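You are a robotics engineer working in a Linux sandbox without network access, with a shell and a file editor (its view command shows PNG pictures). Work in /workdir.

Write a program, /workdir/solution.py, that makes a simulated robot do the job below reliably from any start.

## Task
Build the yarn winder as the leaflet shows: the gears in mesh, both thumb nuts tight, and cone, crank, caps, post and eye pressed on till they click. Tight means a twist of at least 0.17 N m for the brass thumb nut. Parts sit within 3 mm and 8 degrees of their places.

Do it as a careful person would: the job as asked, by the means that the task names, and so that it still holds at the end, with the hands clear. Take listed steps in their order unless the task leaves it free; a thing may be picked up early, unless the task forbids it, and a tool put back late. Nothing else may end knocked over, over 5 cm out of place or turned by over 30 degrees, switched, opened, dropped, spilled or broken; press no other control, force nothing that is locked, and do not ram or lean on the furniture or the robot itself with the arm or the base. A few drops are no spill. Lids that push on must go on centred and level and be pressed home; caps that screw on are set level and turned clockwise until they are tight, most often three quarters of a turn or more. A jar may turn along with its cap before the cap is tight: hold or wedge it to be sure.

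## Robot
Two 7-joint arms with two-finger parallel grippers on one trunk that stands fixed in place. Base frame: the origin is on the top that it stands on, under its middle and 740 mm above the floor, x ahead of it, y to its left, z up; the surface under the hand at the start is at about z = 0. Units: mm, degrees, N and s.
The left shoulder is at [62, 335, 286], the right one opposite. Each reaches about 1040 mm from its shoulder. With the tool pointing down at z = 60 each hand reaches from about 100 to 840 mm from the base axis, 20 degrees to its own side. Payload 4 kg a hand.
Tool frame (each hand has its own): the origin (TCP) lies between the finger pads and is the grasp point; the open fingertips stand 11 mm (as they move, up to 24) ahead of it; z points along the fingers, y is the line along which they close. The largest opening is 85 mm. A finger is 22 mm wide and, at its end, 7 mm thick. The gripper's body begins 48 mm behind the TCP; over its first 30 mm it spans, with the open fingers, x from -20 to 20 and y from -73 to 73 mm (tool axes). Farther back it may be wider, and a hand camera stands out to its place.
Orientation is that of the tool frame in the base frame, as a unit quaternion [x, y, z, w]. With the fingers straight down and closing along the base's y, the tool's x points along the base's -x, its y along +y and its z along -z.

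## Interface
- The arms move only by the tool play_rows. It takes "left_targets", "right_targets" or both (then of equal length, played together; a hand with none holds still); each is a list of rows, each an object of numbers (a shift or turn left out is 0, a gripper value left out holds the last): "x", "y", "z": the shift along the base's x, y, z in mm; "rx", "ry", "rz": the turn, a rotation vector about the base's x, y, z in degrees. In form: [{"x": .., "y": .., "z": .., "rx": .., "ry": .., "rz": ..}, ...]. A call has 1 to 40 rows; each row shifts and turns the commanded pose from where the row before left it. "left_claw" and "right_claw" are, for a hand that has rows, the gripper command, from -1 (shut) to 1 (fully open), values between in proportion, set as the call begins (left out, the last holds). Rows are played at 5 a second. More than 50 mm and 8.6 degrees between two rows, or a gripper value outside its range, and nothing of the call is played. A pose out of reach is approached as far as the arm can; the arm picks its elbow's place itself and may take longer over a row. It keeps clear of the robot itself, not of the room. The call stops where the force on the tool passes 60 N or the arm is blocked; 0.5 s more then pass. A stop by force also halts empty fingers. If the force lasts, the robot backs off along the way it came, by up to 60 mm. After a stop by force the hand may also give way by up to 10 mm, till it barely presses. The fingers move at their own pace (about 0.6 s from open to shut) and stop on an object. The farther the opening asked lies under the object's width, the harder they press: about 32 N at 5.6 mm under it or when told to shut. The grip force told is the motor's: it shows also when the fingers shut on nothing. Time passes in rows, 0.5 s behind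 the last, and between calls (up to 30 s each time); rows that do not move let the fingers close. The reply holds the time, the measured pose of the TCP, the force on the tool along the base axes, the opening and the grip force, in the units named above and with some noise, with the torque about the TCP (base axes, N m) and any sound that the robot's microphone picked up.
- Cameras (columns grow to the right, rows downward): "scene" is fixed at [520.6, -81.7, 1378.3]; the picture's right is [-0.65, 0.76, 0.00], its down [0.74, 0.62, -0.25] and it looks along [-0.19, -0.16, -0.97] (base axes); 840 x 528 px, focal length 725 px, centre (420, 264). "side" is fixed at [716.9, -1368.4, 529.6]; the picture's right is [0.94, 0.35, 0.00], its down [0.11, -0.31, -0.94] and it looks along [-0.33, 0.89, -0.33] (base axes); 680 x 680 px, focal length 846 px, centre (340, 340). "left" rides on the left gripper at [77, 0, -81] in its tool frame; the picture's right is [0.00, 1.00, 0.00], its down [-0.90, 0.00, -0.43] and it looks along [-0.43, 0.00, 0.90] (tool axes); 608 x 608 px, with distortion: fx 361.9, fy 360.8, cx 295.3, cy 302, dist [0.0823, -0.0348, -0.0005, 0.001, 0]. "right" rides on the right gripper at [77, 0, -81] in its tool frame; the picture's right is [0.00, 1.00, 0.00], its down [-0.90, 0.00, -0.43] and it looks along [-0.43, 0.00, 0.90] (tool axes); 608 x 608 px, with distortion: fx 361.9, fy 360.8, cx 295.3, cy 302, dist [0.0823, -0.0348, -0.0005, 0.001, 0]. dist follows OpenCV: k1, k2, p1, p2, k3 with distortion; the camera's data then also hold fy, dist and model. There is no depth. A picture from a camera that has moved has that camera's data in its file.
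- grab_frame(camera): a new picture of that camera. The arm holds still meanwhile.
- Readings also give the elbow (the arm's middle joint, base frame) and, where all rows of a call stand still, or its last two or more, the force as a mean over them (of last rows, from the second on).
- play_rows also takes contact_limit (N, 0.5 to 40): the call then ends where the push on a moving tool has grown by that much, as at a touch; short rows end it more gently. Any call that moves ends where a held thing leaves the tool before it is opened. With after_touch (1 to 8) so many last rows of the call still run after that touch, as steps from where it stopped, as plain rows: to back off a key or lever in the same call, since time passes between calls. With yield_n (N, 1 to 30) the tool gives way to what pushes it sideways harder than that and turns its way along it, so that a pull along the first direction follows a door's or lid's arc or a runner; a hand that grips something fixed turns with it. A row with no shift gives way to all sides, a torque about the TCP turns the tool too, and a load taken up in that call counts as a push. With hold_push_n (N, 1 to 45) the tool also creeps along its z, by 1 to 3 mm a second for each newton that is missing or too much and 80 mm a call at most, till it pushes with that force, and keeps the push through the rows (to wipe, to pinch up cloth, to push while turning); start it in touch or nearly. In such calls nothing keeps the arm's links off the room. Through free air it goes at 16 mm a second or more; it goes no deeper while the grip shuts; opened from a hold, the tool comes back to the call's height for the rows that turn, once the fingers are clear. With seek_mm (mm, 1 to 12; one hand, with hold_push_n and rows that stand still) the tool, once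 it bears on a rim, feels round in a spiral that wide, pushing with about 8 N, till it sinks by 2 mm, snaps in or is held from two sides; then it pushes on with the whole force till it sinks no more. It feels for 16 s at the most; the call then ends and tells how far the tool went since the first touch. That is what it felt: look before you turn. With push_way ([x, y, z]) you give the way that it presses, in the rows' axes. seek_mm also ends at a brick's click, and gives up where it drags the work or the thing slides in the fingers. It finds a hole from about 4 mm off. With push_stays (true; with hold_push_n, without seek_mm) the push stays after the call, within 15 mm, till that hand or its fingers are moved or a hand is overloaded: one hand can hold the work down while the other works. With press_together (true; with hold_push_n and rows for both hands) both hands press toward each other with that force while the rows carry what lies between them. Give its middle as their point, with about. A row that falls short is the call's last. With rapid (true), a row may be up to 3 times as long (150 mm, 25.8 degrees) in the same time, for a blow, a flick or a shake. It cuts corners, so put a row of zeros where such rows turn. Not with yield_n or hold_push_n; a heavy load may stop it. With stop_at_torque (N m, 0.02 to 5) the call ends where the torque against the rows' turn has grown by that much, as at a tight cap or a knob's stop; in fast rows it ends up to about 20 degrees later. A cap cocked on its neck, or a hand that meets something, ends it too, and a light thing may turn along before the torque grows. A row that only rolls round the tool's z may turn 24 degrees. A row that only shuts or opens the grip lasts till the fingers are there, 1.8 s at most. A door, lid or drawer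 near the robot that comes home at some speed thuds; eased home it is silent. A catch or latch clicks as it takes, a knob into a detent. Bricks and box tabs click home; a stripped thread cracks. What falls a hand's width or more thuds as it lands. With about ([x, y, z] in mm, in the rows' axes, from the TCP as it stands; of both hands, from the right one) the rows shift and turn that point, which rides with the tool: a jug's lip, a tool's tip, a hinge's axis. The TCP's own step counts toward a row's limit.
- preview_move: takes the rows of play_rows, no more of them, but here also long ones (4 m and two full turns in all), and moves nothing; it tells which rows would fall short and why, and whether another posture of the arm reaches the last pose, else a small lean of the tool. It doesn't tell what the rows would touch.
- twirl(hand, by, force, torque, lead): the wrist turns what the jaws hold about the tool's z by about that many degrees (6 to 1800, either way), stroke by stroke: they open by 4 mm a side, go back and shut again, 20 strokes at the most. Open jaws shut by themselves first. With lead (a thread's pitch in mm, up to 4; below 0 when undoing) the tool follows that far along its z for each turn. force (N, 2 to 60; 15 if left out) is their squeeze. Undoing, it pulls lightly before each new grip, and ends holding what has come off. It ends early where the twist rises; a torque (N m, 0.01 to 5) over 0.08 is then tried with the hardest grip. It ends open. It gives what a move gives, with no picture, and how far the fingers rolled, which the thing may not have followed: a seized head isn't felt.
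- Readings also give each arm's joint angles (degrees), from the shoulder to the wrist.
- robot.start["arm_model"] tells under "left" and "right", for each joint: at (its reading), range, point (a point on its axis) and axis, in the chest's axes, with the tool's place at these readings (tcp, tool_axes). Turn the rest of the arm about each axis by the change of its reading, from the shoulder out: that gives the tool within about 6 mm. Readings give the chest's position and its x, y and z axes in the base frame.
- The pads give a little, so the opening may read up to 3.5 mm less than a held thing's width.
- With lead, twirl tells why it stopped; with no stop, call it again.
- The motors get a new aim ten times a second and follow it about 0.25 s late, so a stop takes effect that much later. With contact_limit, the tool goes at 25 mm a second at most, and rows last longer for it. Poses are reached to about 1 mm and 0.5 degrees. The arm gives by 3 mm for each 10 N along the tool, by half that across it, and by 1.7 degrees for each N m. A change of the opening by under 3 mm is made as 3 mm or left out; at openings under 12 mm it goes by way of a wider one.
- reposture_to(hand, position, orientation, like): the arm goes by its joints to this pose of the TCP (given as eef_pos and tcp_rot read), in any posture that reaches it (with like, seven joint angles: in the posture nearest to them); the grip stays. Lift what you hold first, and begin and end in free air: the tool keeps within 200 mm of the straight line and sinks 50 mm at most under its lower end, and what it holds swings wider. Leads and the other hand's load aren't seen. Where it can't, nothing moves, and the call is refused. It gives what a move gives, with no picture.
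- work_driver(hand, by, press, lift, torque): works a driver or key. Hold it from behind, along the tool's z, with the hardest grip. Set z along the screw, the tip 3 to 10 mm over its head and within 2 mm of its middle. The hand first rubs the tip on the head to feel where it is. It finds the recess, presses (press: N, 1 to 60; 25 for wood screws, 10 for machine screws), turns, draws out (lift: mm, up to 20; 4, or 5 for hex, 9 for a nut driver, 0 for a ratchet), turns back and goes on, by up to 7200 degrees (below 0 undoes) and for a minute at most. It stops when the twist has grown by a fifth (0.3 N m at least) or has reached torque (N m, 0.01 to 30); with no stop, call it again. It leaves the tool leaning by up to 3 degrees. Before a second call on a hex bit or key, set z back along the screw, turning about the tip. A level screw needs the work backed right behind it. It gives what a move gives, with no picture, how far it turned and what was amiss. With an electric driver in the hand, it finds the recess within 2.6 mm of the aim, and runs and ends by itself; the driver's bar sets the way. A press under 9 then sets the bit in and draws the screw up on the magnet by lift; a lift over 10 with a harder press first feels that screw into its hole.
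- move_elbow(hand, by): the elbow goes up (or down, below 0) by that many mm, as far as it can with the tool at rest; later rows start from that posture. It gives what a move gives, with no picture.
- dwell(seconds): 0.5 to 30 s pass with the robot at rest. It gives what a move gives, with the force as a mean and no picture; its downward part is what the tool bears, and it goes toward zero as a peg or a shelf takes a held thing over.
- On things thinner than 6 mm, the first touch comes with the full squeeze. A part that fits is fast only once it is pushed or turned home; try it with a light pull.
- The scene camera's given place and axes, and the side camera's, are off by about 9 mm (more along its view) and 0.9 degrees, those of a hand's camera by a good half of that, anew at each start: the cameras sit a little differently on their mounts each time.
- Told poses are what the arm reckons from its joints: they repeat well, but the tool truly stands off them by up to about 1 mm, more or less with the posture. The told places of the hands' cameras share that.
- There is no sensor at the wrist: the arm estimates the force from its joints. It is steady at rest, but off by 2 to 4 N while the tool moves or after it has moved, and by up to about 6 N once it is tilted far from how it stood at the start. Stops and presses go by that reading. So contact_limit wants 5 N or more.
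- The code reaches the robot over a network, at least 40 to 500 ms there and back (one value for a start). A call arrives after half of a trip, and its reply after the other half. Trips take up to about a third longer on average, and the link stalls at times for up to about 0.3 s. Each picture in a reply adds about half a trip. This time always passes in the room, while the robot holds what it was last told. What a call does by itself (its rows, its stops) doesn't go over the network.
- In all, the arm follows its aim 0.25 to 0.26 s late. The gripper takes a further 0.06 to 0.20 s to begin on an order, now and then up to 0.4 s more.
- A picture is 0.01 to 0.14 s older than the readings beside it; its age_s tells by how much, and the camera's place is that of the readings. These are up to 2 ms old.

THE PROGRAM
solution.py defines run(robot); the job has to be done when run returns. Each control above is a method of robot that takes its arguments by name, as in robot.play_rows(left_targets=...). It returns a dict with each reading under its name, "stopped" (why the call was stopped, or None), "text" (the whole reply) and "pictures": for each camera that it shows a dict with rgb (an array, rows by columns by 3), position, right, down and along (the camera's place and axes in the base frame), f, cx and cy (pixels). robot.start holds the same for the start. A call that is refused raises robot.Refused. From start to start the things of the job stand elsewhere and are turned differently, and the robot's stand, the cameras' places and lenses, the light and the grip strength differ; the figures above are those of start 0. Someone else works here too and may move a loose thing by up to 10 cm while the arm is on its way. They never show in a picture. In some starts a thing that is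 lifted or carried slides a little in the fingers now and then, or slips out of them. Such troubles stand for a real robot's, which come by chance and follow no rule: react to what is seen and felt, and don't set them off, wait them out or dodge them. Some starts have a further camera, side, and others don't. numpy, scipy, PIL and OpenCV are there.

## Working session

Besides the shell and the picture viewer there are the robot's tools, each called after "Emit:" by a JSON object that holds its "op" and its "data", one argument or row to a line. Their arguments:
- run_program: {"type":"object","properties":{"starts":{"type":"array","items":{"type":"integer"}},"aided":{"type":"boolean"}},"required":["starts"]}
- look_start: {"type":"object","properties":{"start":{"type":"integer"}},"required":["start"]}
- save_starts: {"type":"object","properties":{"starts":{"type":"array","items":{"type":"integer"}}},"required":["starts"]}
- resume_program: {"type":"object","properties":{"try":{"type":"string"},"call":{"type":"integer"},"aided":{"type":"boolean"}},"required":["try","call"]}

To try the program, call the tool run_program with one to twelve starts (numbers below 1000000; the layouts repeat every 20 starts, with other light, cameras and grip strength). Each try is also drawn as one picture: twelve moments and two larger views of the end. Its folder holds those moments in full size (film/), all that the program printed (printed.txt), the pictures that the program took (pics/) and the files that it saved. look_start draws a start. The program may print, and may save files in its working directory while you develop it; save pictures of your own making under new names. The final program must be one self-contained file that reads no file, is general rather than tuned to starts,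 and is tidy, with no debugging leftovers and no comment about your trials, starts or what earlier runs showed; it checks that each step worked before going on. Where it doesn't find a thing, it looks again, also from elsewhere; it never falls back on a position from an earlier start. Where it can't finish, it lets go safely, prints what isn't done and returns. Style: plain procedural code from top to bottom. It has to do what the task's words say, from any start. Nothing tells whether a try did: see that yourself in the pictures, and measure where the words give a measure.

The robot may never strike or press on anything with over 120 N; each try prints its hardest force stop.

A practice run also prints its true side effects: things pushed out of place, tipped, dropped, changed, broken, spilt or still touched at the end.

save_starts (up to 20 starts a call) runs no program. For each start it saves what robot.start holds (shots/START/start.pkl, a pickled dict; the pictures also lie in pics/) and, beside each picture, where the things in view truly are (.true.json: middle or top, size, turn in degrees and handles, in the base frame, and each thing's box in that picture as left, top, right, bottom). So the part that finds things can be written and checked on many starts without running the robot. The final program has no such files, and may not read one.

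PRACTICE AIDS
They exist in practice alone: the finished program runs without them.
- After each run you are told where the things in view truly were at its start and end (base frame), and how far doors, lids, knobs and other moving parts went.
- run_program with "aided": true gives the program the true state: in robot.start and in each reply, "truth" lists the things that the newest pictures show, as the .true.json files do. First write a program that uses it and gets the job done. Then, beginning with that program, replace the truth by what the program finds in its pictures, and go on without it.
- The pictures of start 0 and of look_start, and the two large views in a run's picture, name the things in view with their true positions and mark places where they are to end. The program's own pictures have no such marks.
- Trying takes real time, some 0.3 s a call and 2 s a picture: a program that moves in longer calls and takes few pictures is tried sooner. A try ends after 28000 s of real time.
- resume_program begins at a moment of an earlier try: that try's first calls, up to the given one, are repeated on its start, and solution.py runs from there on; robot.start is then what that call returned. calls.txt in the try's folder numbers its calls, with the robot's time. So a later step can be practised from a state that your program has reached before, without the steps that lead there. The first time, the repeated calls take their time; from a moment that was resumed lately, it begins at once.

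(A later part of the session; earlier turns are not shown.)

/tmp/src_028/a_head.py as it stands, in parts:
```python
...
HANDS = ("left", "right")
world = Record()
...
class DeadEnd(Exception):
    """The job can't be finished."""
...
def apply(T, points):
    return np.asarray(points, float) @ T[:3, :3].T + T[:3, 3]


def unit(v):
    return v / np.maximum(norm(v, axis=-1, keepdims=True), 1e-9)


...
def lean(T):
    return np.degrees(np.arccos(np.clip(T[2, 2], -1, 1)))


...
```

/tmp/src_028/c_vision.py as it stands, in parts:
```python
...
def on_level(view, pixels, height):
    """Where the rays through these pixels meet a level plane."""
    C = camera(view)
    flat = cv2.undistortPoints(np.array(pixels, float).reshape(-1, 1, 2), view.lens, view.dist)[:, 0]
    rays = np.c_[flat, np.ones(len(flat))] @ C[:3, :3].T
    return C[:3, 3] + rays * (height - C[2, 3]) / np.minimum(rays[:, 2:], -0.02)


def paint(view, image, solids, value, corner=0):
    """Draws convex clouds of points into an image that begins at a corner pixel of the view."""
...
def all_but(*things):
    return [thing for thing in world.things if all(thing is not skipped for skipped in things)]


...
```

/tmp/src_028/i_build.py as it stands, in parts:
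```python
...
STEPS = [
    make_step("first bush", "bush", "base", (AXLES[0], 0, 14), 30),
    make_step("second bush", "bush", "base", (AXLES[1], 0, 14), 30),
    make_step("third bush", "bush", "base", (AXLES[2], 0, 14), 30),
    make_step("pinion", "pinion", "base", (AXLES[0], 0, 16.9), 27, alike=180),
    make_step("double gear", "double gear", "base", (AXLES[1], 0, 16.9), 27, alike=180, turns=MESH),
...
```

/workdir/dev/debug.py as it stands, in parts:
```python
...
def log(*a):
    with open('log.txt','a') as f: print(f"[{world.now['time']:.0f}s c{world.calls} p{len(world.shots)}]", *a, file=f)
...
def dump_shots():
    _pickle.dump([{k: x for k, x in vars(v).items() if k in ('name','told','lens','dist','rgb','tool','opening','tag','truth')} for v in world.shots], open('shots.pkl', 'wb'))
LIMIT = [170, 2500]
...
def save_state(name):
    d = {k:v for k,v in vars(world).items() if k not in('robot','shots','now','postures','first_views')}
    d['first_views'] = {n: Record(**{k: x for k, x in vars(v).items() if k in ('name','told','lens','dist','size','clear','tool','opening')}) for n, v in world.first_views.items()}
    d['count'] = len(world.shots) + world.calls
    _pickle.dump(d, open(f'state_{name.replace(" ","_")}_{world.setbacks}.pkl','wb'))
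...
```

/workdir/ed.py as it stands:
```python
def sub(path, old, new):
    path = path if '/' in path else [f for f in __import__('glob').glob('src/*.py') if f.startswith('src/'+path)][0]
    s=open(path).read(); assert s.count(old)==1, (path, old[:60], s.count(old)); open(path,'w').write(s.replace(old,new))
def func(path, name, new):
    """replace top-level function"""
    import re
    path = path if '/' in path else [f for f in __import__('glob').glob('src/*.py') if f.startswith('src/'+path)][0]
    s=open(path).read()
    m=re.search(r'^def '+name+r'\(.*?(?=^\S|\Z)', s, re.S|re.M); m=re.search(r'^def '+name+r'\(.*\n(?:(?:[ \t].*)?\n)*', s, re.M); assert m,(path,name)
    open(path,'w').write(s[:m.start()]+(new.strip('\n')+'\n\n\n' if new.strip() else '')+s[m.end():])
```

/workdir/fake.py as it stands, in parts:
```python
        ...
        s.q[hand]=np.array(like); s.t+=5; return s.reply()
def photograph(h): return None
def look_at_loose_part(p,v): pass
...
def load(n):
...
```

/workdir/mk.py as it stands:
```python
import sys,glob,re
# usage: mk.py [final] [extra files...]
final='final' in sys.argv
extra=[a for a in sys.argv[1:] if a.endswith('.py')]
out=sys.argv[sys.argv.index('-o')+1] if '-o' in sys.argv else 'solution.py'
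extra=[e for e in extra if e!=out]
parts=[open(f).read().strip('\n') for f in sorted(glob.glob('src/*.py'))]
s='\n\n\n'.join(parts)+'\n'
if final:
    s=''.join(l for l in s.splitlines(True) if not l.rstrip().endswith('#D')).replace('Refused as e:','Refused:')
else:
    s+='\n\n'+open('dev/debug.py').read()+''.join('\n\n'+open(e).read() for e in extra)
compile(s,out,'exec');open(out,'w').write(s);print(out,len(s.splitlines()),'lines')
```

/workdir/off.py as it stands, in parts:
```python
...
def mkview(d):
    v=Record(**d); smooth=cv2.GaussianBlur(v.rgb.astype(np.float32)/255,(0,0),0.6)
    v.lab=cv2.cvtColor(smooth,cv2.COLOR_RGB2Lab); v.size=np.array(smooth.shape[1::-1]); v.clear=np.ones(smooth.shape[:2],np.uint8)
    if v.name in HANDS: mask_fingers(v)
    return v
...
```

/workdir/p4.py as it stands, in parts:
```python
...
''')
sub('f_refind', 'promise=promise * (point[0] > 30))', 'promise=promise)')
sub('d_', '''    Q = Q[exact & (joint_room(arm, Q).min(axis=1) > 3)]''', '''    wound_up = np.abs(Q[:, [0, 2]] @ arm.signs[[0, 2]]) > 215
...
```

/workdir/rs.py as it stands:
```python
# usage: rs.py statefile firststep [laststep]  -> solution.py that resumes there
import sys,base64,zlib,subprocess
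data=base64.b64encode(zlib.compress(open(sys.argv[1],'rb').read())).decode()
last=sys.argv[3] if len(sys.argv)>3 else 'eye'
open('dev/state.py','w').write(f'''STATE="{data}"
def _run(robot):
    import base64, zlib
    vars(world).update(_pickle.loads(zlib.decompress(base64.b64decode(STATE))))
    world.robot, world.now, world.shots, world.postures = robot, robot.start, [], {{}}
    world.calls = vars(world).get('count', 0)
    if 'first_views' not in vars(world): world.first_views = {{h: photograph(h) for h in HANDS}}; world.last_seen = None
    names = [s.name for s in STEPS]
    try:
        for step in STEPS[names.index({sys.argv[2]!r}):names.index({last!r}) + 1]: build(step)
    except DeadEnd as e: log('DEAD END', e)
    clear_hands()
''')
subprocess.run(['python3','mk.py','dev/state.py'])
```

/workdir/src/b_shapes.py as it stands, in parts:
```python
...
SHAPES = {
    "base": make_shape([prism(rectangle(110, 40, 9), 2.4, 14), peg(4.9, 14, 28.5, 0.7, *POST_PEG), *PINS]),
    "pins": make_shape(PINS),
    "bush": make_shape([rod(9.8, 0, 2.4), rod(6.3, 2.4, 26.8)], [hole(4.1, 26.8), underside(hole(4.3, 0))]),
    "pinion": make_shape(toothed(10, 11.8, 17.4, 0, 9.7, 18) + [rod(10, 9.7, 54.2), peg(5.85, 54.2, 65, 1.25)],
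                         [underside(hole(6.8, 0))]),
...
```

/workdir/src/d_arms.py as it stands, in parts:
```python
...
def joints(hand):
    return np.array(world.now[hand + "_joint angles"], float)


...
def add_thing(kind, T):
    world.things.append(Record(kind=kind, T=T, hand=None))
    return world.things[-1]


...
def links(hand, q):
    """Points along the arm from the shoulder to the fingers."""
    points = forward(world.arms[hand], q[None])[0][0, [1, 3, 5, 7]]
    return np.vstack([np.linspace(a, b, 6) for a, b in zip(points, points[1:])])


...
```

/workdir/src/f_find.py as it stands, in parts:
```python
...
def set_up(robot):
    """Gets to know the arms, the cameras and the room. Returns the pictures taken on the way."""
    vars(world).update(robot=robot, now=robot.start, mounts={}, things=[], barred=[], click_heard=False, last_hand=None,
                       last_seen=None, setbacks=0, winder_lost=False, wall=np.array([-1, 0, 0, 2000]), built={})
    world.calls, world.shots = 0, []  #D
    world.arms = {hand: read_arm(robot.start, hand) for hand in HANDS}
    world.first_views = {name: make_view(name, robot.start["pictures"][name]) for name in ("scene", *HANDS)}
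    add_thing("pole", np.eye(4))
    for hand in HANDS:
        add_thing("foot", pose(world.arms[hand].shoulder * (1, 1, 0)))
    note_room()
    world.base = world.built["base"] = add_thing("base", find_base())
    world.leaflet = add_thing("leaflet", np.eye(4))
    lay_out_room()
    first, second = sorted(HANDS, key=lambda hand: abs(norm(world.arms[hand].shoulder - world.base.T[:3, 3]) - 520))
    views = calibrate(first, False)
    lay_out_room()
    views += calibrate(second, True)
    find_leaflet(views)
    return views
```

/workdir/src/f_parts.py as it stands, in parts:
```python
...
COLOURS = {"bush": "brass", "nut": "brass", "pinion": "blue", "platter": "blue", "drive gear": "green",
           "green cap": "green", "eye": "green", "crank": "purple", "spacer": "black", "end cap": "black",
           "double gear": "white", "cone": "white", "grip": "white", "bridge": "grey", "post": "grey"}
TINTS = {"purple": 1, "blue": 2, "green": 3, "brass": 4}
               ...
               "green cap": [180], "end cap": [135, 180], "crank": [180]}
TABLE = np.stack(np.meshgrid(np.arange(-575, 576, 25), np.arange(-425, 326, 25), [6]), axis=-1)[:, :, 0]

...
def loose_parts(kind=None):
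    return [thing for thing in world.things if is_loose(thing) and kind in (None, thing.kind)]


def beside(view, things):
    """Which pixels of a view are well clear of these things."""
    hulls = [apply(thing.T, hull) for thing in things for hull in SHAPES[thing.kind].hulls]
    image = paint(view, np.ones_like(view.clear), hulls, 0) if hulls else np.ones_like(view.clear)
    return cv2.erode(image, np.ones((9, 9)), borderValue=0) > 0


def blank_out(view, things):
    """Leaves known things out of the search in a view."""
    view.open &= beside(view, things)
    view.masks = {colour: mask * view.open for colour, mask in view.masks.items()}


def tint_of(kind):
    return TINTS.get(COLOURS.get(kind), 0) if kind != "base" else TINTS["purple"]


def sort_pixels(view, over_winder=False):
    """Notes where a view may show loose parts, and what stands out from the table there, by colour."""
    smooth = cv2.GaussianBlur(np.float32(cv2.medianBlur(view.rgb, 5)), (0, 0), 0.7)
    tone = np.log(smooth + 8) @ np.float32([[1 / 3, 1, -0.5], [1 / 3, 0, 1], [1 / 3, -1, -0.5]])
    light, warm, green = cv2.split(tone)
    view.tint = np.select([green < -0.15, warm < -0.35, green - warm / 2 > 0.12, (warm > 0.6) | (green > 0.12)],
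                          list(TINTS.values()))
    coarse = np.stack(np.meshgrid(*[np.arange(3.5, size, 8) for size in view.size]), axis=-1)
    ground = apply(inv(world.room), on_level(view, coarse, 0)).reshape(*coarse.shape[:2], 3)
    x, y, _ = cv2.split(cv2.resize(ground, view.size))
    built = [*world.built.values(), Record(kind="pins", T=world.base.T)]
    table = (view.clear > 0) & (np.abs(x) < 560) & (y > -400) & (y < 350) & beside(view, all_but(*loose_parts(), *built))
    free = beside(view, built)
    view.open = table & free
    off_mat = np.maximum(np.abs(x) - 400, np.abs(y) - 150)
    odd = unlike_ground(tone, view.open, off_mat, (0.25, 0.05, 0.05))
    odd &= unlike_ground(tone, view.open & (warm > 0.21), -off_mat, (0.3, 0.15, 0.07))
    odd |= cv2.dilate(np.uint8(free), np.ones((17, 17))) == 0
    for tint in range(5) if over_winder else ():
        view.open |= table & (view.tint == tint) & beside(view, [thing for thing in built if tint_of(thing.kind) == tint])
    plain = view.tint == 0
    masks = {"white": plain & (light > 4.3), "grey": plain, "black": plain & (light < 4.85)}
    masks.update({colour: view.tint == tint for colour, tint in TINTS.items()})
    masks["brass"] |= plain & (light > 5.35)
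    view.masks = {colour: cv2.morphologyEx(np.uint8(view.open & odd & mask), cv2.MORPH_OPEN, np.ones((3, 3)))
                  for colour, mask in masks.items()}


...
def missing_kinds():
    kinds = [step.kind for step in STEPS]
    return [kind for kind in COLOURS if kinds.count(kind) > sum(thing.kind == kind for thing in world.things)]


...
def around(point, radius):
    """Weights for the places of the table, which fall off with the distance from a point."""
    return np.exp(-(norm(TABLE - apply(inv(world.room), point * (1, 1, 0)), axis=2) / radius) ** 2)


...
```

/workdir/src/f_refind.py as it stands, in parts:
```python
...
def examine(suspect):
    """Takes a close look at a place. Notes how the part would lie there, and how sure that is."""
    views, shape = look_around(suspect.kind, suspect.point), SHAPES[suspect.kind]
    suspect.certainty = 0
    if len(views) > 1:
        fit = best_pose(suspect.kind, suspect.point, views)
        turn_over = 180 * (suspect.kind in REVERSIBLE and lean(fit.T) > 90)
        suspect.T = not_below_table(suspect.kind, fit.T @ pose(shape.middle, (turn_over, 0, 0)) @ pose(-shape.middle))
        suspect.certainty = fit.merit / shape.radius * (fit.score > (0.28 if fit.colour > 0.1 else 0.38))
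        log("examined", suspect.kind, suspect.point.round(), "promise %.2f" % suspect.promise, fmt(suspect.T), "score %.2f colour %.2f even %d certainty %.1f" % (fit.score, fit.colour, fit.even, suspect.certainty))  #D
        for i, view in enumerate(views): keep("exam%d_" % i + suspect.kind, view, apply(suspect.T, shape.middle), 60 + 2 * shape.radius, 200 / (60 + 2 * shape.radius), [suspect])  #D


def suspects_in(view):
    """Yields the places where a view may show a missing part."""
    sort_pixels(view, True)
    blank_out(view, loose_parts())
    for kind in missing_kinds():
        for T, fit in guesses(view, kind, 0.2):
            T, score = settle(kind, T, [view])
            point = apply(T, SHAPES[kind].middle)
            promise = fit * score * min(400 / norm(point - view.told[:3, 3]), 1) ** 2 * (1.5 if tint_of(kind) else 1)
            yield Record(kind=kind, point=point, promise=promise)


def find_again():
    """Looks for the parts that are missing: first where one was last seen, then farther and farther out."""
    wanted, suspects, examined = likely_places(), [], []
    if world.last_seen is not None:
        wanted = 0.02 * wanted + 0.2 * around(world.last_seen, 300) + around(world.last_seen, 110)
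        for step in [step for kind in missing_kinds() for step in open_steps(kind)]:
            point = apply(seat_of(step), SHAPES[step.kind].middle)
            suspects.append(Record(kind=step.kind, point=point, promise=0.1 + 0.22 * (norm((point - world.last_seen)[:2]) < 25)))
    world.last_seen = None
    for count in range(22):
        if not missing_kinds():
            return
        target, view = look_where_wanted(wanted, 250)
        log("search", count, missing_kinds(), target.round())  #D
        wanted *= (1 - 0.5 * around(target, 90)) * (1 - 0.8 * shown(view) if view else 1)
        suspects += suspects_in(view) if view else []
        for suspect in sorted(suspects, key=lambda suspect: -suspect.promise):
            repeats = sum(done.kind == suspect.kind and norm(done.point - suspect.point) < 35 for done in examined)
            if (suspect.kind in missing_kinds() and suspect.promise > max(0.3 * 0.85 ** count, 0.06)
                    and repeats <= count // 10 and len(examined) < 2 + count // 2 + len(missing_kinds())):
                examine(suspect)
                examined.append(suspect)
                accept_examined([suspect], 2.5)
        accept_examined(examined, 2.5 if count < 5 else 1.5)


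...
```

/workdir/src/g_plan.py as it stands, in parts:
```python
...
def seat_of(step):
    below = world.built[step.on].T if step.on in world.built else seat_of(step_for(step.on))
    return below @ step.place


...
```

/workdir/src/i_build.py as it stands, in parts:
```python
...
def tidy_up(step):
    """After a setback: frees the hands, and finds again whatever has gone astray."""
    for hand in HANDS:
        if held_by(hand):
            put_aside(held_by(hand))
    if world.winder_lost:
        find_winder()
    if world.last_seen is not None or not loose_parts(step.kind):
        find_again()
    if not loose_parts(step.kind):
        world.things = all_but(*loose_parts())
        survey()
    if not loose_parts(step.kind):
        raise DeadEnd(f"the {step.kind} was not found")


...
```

```bash
cd /workdir && cat off.py | head -30; cat > p5.py <<'E'
from ed import *
sub('f_parts', '''def sort_pixels(view, over_winder=False):
    """Notes where a view may show loose parts, and what stands out from the table there, by colour."""
    smooth = cv2.GaussianBlur(np.float32(cv2.medianBlur(view.rgb, 5)), (0, 0), 0.7)
    tone = np.log(smooth + 8) @ np.float32([[1 / 3, 1, -0.5], [1 / 3, 0, 1], [1 / 3, -1, -0.5]])
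    light, warm, green = cv2.split(tone)
    view.tint = np.select([green < -0.15, warm < -0.35, green - warm / 2 > 0.12, (warm > 0.6) | (green > 0.12)],
                          list(TINTS.values()))
''', '''def tone_of(rgb, window):
    """A smoothed picture as lightness, warmth and greenness."""
    smooth = cv2.GaussianBlur(np.float32(cv2.medianBlur(rgb, window)), (0, 0), 0.7)
    return np.log(smooth + 8) @ np.float32([[1 / 3, 1, -0.5], [1 / 3, 0, 1], [1 / 3, -1, -0.5]])


def tints(tone):
    warm, green = tone[..., 1], tone[..., 2]
    return np.select([green < -0.15, warm < -0.35, green - warm / 2 > 0.12, (warm > 0.6) | (green > 0.12)],
                     list(TINTS.values()))


def sort_pixels(view, anywhere=False):
    """Notes where a view may show loose parts, and what stands out from the table there, by colour.

    With anywhere, the winder and the far ends of the table count too.
    """
    tone = tone_of(view.rgb, 5)
    light, warm, view.tint = tone[..., 0], tone[..., 1], tints(tone)
''')
sub('f_parts', '''    table = (view.clear > 0) & (np.abs(x) < 560) & (y > -400) & (y < 350) & beside(view, all_but(*loose_parts(), *built))
    free = beside(view, built)
    view.open = table & free
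''', '''    table, free = (view.clear > 0) & (y < 370) & beside(view, all_but(*loose_parts(), *built)), beside(view, built)
    view.open = table & free & (np.abs(x) < 580) & (y > -420) & (y < 350)
''')
sub('f_parts', 'if over_winder else ()', 'if anywhere else ()')
sub('f_parts', 'np.arange(-575, 576, 25), np.arange(-425, 326, 25)', 'np.arange(-625, 576, 25), np.arange(-400, 326, 25)')
sub('f_refind', '''            yield Record(kind=kind, point=point, promise=promise)
''', '''            yield Record(kind=kind, point=point, promise=promise * is_on_table(point, 0))


def is_on_table(point, margin):
    x, y, _ = apply(inv(world.room), point)
    return -620 - margin < x < 560 + margin and -395 - margin < y < 340 + margin


def look_at_scene():
    """A picture of the fixed camera; it counts as clear where no arm is in the way."""
    view = photograph("scene")
    ball = 100 * unit(np.array(list(itertools.product((-1, 0, 1), repeat=3))))
    for hand in HANDS:
        limbs = links(hand, joints(hand)).reshape(3, -1, 1, 3) + ball
        paint(view, view.clear, list(limbs.reshape(3, -1, 3)), 0)
    view.rec.joints = {h: joints(h) for h in HANDS}; view.rec.tag = ("scene", [(t.kind, t.T.copy(), t.hand) for t in world.things], dict(world.mounts))  #D
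    view.tone = tone_of(view.rgb, 3)
    return view


def remember_scene():
    """Keeps how the table looks while no part is missing."""
    view = look_at_scene()
    world.backdrop = np.where(view.clear[..., None] > 0, view.tone, world.backdrop)


def suspects_in_scene():
    """Yields the places where something has turned up in the fixed camera's picture."""
    view, scale = look_at_scene(), np.float32((0.2, 0.12, 0.07))
    contrast, change = (view.tone - tone_of(view.rgb, 41)) / scale, (view.tone - world.backdrop) / scale
    news = np.fmin(norm(contrast, axis=2), np.nan_to_num(norm(change, axis=2), nan=1))
    news = cv2.GaussianBlur(np.float32(news * view.clear * beside(view, [world.base])), (0, 0), 1.8)
    for row, column in np.argwhere((news == cv2.dilate(news, np.ones((25, 25)))) & (news > 0.9)):
        point = on_level(view, (column, row), 10)[0]
        known = any(norm(apply(part.T, SHAPES[part.kind].middle) - point) < 45 for part in loose_parts())
        for kind in missing_kinds() if is_on_table(point, 60) and not known else ():
            shade = {"black": -1, "white": 1}.get(COLOURS[kind], 0) * contrast[row, column, 0]
            alike = tints(view.tone[row, column]) == tint_of(kind) and shade >= 0
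            yield Record(kind=kind, point=point, promise=min(news[row, column], 3) * (0.2 if alike else 0.05))
''')
sub('f_refind', '''        wanted = 0.02 * wanted + 0.2 * around(world.last_seen, 300) + around(world.last_seen, 110)
''', '''        wanted = 0.02 * wanted + (wanted > 0) * (0.2 * around(world.last_seen, 300) + around(world.last_seen, 110))
''')
sub('f_refind', '''        suspects += suspects_in(view) if view else []
''', '''        suspects += suspects_in(view) if view else []
        suspects += suspects_in_scene() if 0 < count < 12 else []
''')
sub('f_refind', '''fit.merit / shape.radius * (fit.score > (0.28 if fit.colour > 0.1 else 0.38))''', '''fit.merit / shape.radius * (fit.score > (0.28 if fit.colour > 0.1 else 0.38) and fit.colour > -0.3)''')
sub('f_find', '''last_seen=None, setbacks=0, winder_lost=False, wall=np.array([-1, 0, 0, 2000]), built={})''', '''last_seen=None, setbacks=0, winder_lost=False, wall=np.array([-1, 0, 0, 2000]), built={},
                       backdrop=np.nan)''')
sub('i_', '''    if not loose_parts(step.kind):
        raise DeadEnd(f"the {step.kind} was not found")
''', '''    if not loose_parts(step.kind):
        raise DeadEnd(f"the {step.kind} was not found")
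    if not missing_kinds():
        remember_scene()
''')
E
python3 p5.py; sed -i "s/'tag','truth')/'tag','truth','joints')/; s/'postures','first_views')/'postures','first_views','backdrop')/" dev/debug.py; sed -i 's/^def photograph(h): return None/def photograph(h): return None\ndef remember_scene(): pass/' fake.py; sed -i "s/    world.calls = vars(world).get('count', 0)/    world.calls = vars(world).get('count', 0); world.backdrop = np.nan/" rs.py; python3 mk.py
cat > reg.py <<'E'
"""regression: re-examine the recorded close views. python3 reg.py part(0/1/all) [id filter]"""
import re
exec(open('off.py').read())
def cases():
    for d in sorted(glob.glob('runs/02[89]_start*')+glob.glob('runs/0[3-9]*_start*')):
        try: L=open(d+'/log.txt').read()
        except OSError: continue
        ms=list(re.finditer(r'p(\d+)\] examined (.*?) \[(.*?)\] promise \S+ \((.*?)\) yaw \S+ lean (\S+) score (\S+) colour (\S+) even \d certainty (\S+)',L))
        if not ms or (len(sys.argv)>2 and not any(a.split('.')[0]==d.split('start')[1] for a in sys.argv[2:])): continue
        S=pickle.load(open(d+'/shots.pkl','rb')); room=pickle.load(open(sorted(glob.glob(d+'/state_*'))[0],'rb'))['room']
        for m in ms:
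            n=int(m[1]); vs=[s for s in S[n-3:n] if s.get('tag') and s['tag'][0].startswith('exam')]
            if d.endswith('start64') and n>160 or len(vs)<2: continue
            yield dict(id=d.split('start')[1]+'.'+m[1],kind=m[2],point=np.array(m[3].split(),float),was=(m[5],m[8]),views=vs,room=room)
def enter(c):
    _,things,mounts=c['views'][0]['tag']
    vars(world).clear(); vars(world).update(mounts=mounts,things=[],built={},room=c['room'],calls=0,shots=[],last_seen=None,setbacks=1)
    for k,T,h in things:
        t=add_thing(k,T)
        if k=='base': world.base=world.built['base']=t
    for s in STEPS:
        p=[p for p in loose_parts(s.kind) if s.on in world.built and norm((p.T-seat_of(s))[:3,3])<4]
        if p: world.built[s.name]=p[0]
    views=[mkview(d) for d in c['views']]
    for v in views: sort_pixels(v,True); blank_out(v,loose_parts())
    return views
if __name__=='__main__':
  for i,c in enumerate(cases()):
    if sys.argv[1]!='all' and i%2!=int(sys.argv[1]) or len(sys.argv)>2 and c['id'] not in sys.argv[2:]: continue
    views=enter(c); look_around=lambda k,p:views; kind=c['kind']
    su=Record(kind=kind,point=c['point'],promise=1); examine(su); mid=apply(su.T,SHAPES[kind].middle)
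    t=[e for d in c['views'] for e in d['truth'] or [] if norm(e['centre']-c['point'])<45 and kind.split()[-1] in e['name'] and not any(b.kind==kind and norm(apply(b.T,SHAPES[kind].middle)-e['centre'])<5 for b in world.things)]
    bad=t and (norm(mid-t[0]['centre'])>3.5 or su.certainty<2.5) or abs(float(c['was'][0])-lean(su.T))>8 and su.certainty>1.5 or (float(c['was'][1])>1.5)!=(su.certainty>1.5)
    print('!!' if bad else '  ',c['id'],kind,'was',c['was'],'lean %.0f cert %.1f'%(lean(su.T),su.certainty),t and 'truth tilt %d d %.1f'%(t[0]['tilt'],norm(mid-t[0]['centre'])),flush=True)
E
OMP_NUM_THREADS=1 python3 reg.py all 64.86 64.130 64.156
```

```text
# offline helper: load a survey run into the world
import pickle,glob,sys,types,time,os
src='\n\n'.join(open(f).read() for f in sorted(glob.glob('src/*.py')))+'\n'+open('dev/debug.py').read()
exec(compile(src,'sol','exec'))
from mont import mont,lab
def log(*a):
    if VERB: print(*a)
VERB=False
def keep(*a,**k): pass
RUNS={0:'019_start0',10:'019_start10',1:'020_start1',3:'020_start3',4:'020_start4',5:'020_start5',6:'020_start6',2:'021_start2',7:'021_start7',8:'021_start8',9:'021_start9',17:'021_start17',18:'021_start18',30:'021_start30'}
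NAMES={'brass bush':'bush','blue pinion':'pinion','white double gear':'double gear','green drive gear':'drive gear','black spacer':'spacer','grey bridge plate':'bridge','brass thumb nut':'nut','blue platter':'platter','white yarn cone':'cone','purple crank':'crank','white crank grip':'grip','black end cap':'end cap','green cone cap':'green cap','grey guide post':'post','green yarn eye':'eye'}
def mkview(d):
    v=Record(**d); smooth=cv2.GaussianBlur(v.rgb.astype(np.float32)/255,(0,0),0.6)
    v.lab=cv2.cvtColor(smooth,cv2.COLOR_RGB2Lab); v.size=np.array(smooth.shape[1::-1]); v.clear=np.ones(smooth.shape[:2],np.uint8)
    if v.name in HANDS: mask_fingers(v)
    return v
def load(n):
    run='runs/'+RUNS.get(n,str(n)); m=pickle.load(open(run+'/meta.pkl','rb')); st=m['start']
    vars(world).clear(); vars(world).update(now=st,mounts=m['mounts'],things=[],barred=[],clicks=0,last_hand=None,last_seen=None,built={},calls=0,shots=[])
    world.arms={h:read_arm(st,h) for h in HANDS}
    world.first_views={k:make_view(k,st['pictures'][k]) for k in ('scene',*HANDS)}
    add_thing('pole',np.eye(4))
    for h in HANDS: add_thing('foot',pose(world.arms[h].shoulder*(1,1,0)))
    world.base=world.built['base']=add_thing('base',m['base']); world.leaflet=add_thing('leaflet',np.eye(4)); lay_out_room(); world.leaflet.T=m['leaflet']; note_room()
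    views=[mkview(d) for d in pickle.load(open(run+'/shots.pkl','rb')) if d['name'] in HANDS]
    truth=[]
    for v in views:
        for e in v.truth or []:
            if e['name'] in NAMES and not any(t['name']==e['name'] and norm(np.array(t['centre'])-e['centre'])<6 for t in truth): truth.append(e)
    return views,truth
solution.py 2449 lines
!! 64.86 platter was ('164.3', '10.7') lean 164 cert 10.9 truth tilt 16 d 16.0
   64.130 green cap was ('98.0', '0.5') lean 98 cert 0.0 []
!! 64.156 green cap was ('179.5', '1.7') lean 179 cert 0.0 []
```

```bash
cd /workdir && ls && wc -l src/*.py && cat dev/debug.py && ls runs | tail -8
```

```text
cal3.pkl
cal3b.pkl
crop.py
dev
ed.py
fake.py
mk.py
mo.py
mont.py
off.py
p1.py
p2.py
p3.py
p4.py
p5.py
pics
pr.sh
reg.py
rs.py
runs
shots
sm.py
smp.py
solution.py
src
st.py
start0
t1.py
t10.py
t11.py
t12.py
t13.py
t14.py
t15.py
t16.py
t17.py
t18.py
t19.py
t2.py
t20.py
t21.py
t22.py
t23.py
t24.py
t3.py
t30.py
t31.py
t32.py
t33.py
t4.py
t40.py
t41.py
t5.py
t50.py
t51.py
t52.py
t53.py
t54.py
t55.py
t56.py
t57.py
t58.py
t6.py
t60.py
t61.py
t7.py
t8.py
t9.py
v
    90 src/a_head.py
   139 src/b_shapes.py
   192 src/c_vision.py
   207 src/d_arms.py
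   291 src/e_motion.py
   150 src/f_find.py
   328 src/f_parts.py
   239 src/f_refind.py
   291 src/g_plan.py
   139 src/h_handle.py
   326 src/i_build.py
  2392 total
import time as _time, pickle as _pickle
np.set_printoptions(precision=1, suppress=True, linewidth=200)
def log(*a):
    with open('log.txt','a') as f: print(f"[{world.now['time']:.0f}s c{world.calls} p{len(world.shots)}]", *a, file=f)
def fmt(T):
    return f"({T[0,3]:.1f},{T[1,3]:.1f},{T[2,3]:.1f}) yaw {heading(T[:3,0]):.1f} lean {lean(T):.1f}"
def overlay(view, things, centre=None, half=100, zoom=3):
    c = np.array([304, 304]) if centre is None else np.round(project(view, np.array(centre, float))).astype(int)
    M = np.float32([[zoom, 0, (half - c[0]) * zoom], [0, zoom, (half - c[1]) * zoom]])
    im = cv2.warpAffine(view.rgb, M, (int(2 * half * zoom), int(2 * half * zoom)), flags=cv2.INTER_CUBIC)
    if things:
        for p in visible_edges(view, things, [])[1]:
            cv2.circle(im, tuple(np.round(((p - c + half) * zoom) * 16).astype(int)), 12, (255, 0, 0), -1, cv2.LINE_AA, 4)
    return im
def keep(name, view, centre=None, half=100, zoom=3, more=[]):
    if hasattr(view, 'rec'): view.rec.tag = (name, [(t.kind, t.T.copy(), t.hand) for t in world.things], dict(world.mounts))
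    cv2.imwrite(f"o{len(world.shots):03d}_{name.replace(' ','_')}.jpg", overlay(view, world.things + more, centre, half, zoom)[..., ::-1], [1, 92])
def readings(hand):
    r = world.now
    return f"F {r.get(hand+'_mean force', r[hand+'_ft_force'])} M {r[hand+'_torque']} w {r[hand+'_gripper_width']} g {r[hand+'_grip_force']}"
def said():
    return ' | '.join(l for l in world.now['text'].split('\n') if not l.startswith(('left_', 'right_', 'chest', 'time', 'left joints', 'right joints')))
def dump_shots():
    _pickle.dump([{k: x for k, x in vars(v).items() if k in ('name','told','lens','dist','rgb','tool','opening','tag','truth','joints')} for v in world.shots], open('shots.pkl', 'wb'))
LIMIT = [170, 2500]
def note_shot(view, reply):
    view.truth = reply.get('truth'); view.rec = Record(**{k: x for k, x in vars(view).items() if k in ('name','told','lens','dist','rgb','tool','opening','truth')}); world.shots.append(view.rec)
    if len(world.shots) > LIMIT[0] or world.calls > LIMIT[1]: raise KeyboardInterrupt('dev budget')
def save_state(name):
    d = {k:v for k,v in vars(world).items() if k not in('robot','shots','now','postures','first_views','backdrop')}
    d['first_views'] = {n: Record(**{k: x for k, x in vars(v).items() if k in ('name','told','lens','dist','size','clear','tool','opening')}) for n, v in world.first_views.items()}
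    d['count'] = len(world.shots) + world.calls
    _pickle.dump(d, open(f'state_{name.replace(" ","_")}_{world.setbacks}.pkl','wb'))
_run = run
def run(robot):
    t0 = _time.time()
    try: _run(robot)
    finally:
        log('END real %.0f cpu %.0f' % (_time.time() - t0, _time.process_time()))
        if DUMP: dump_shots()
DUMP = True
028_start44
028_start49
028_start51
028_start53
029_start57
029_start64
029_start66
029_start71
```

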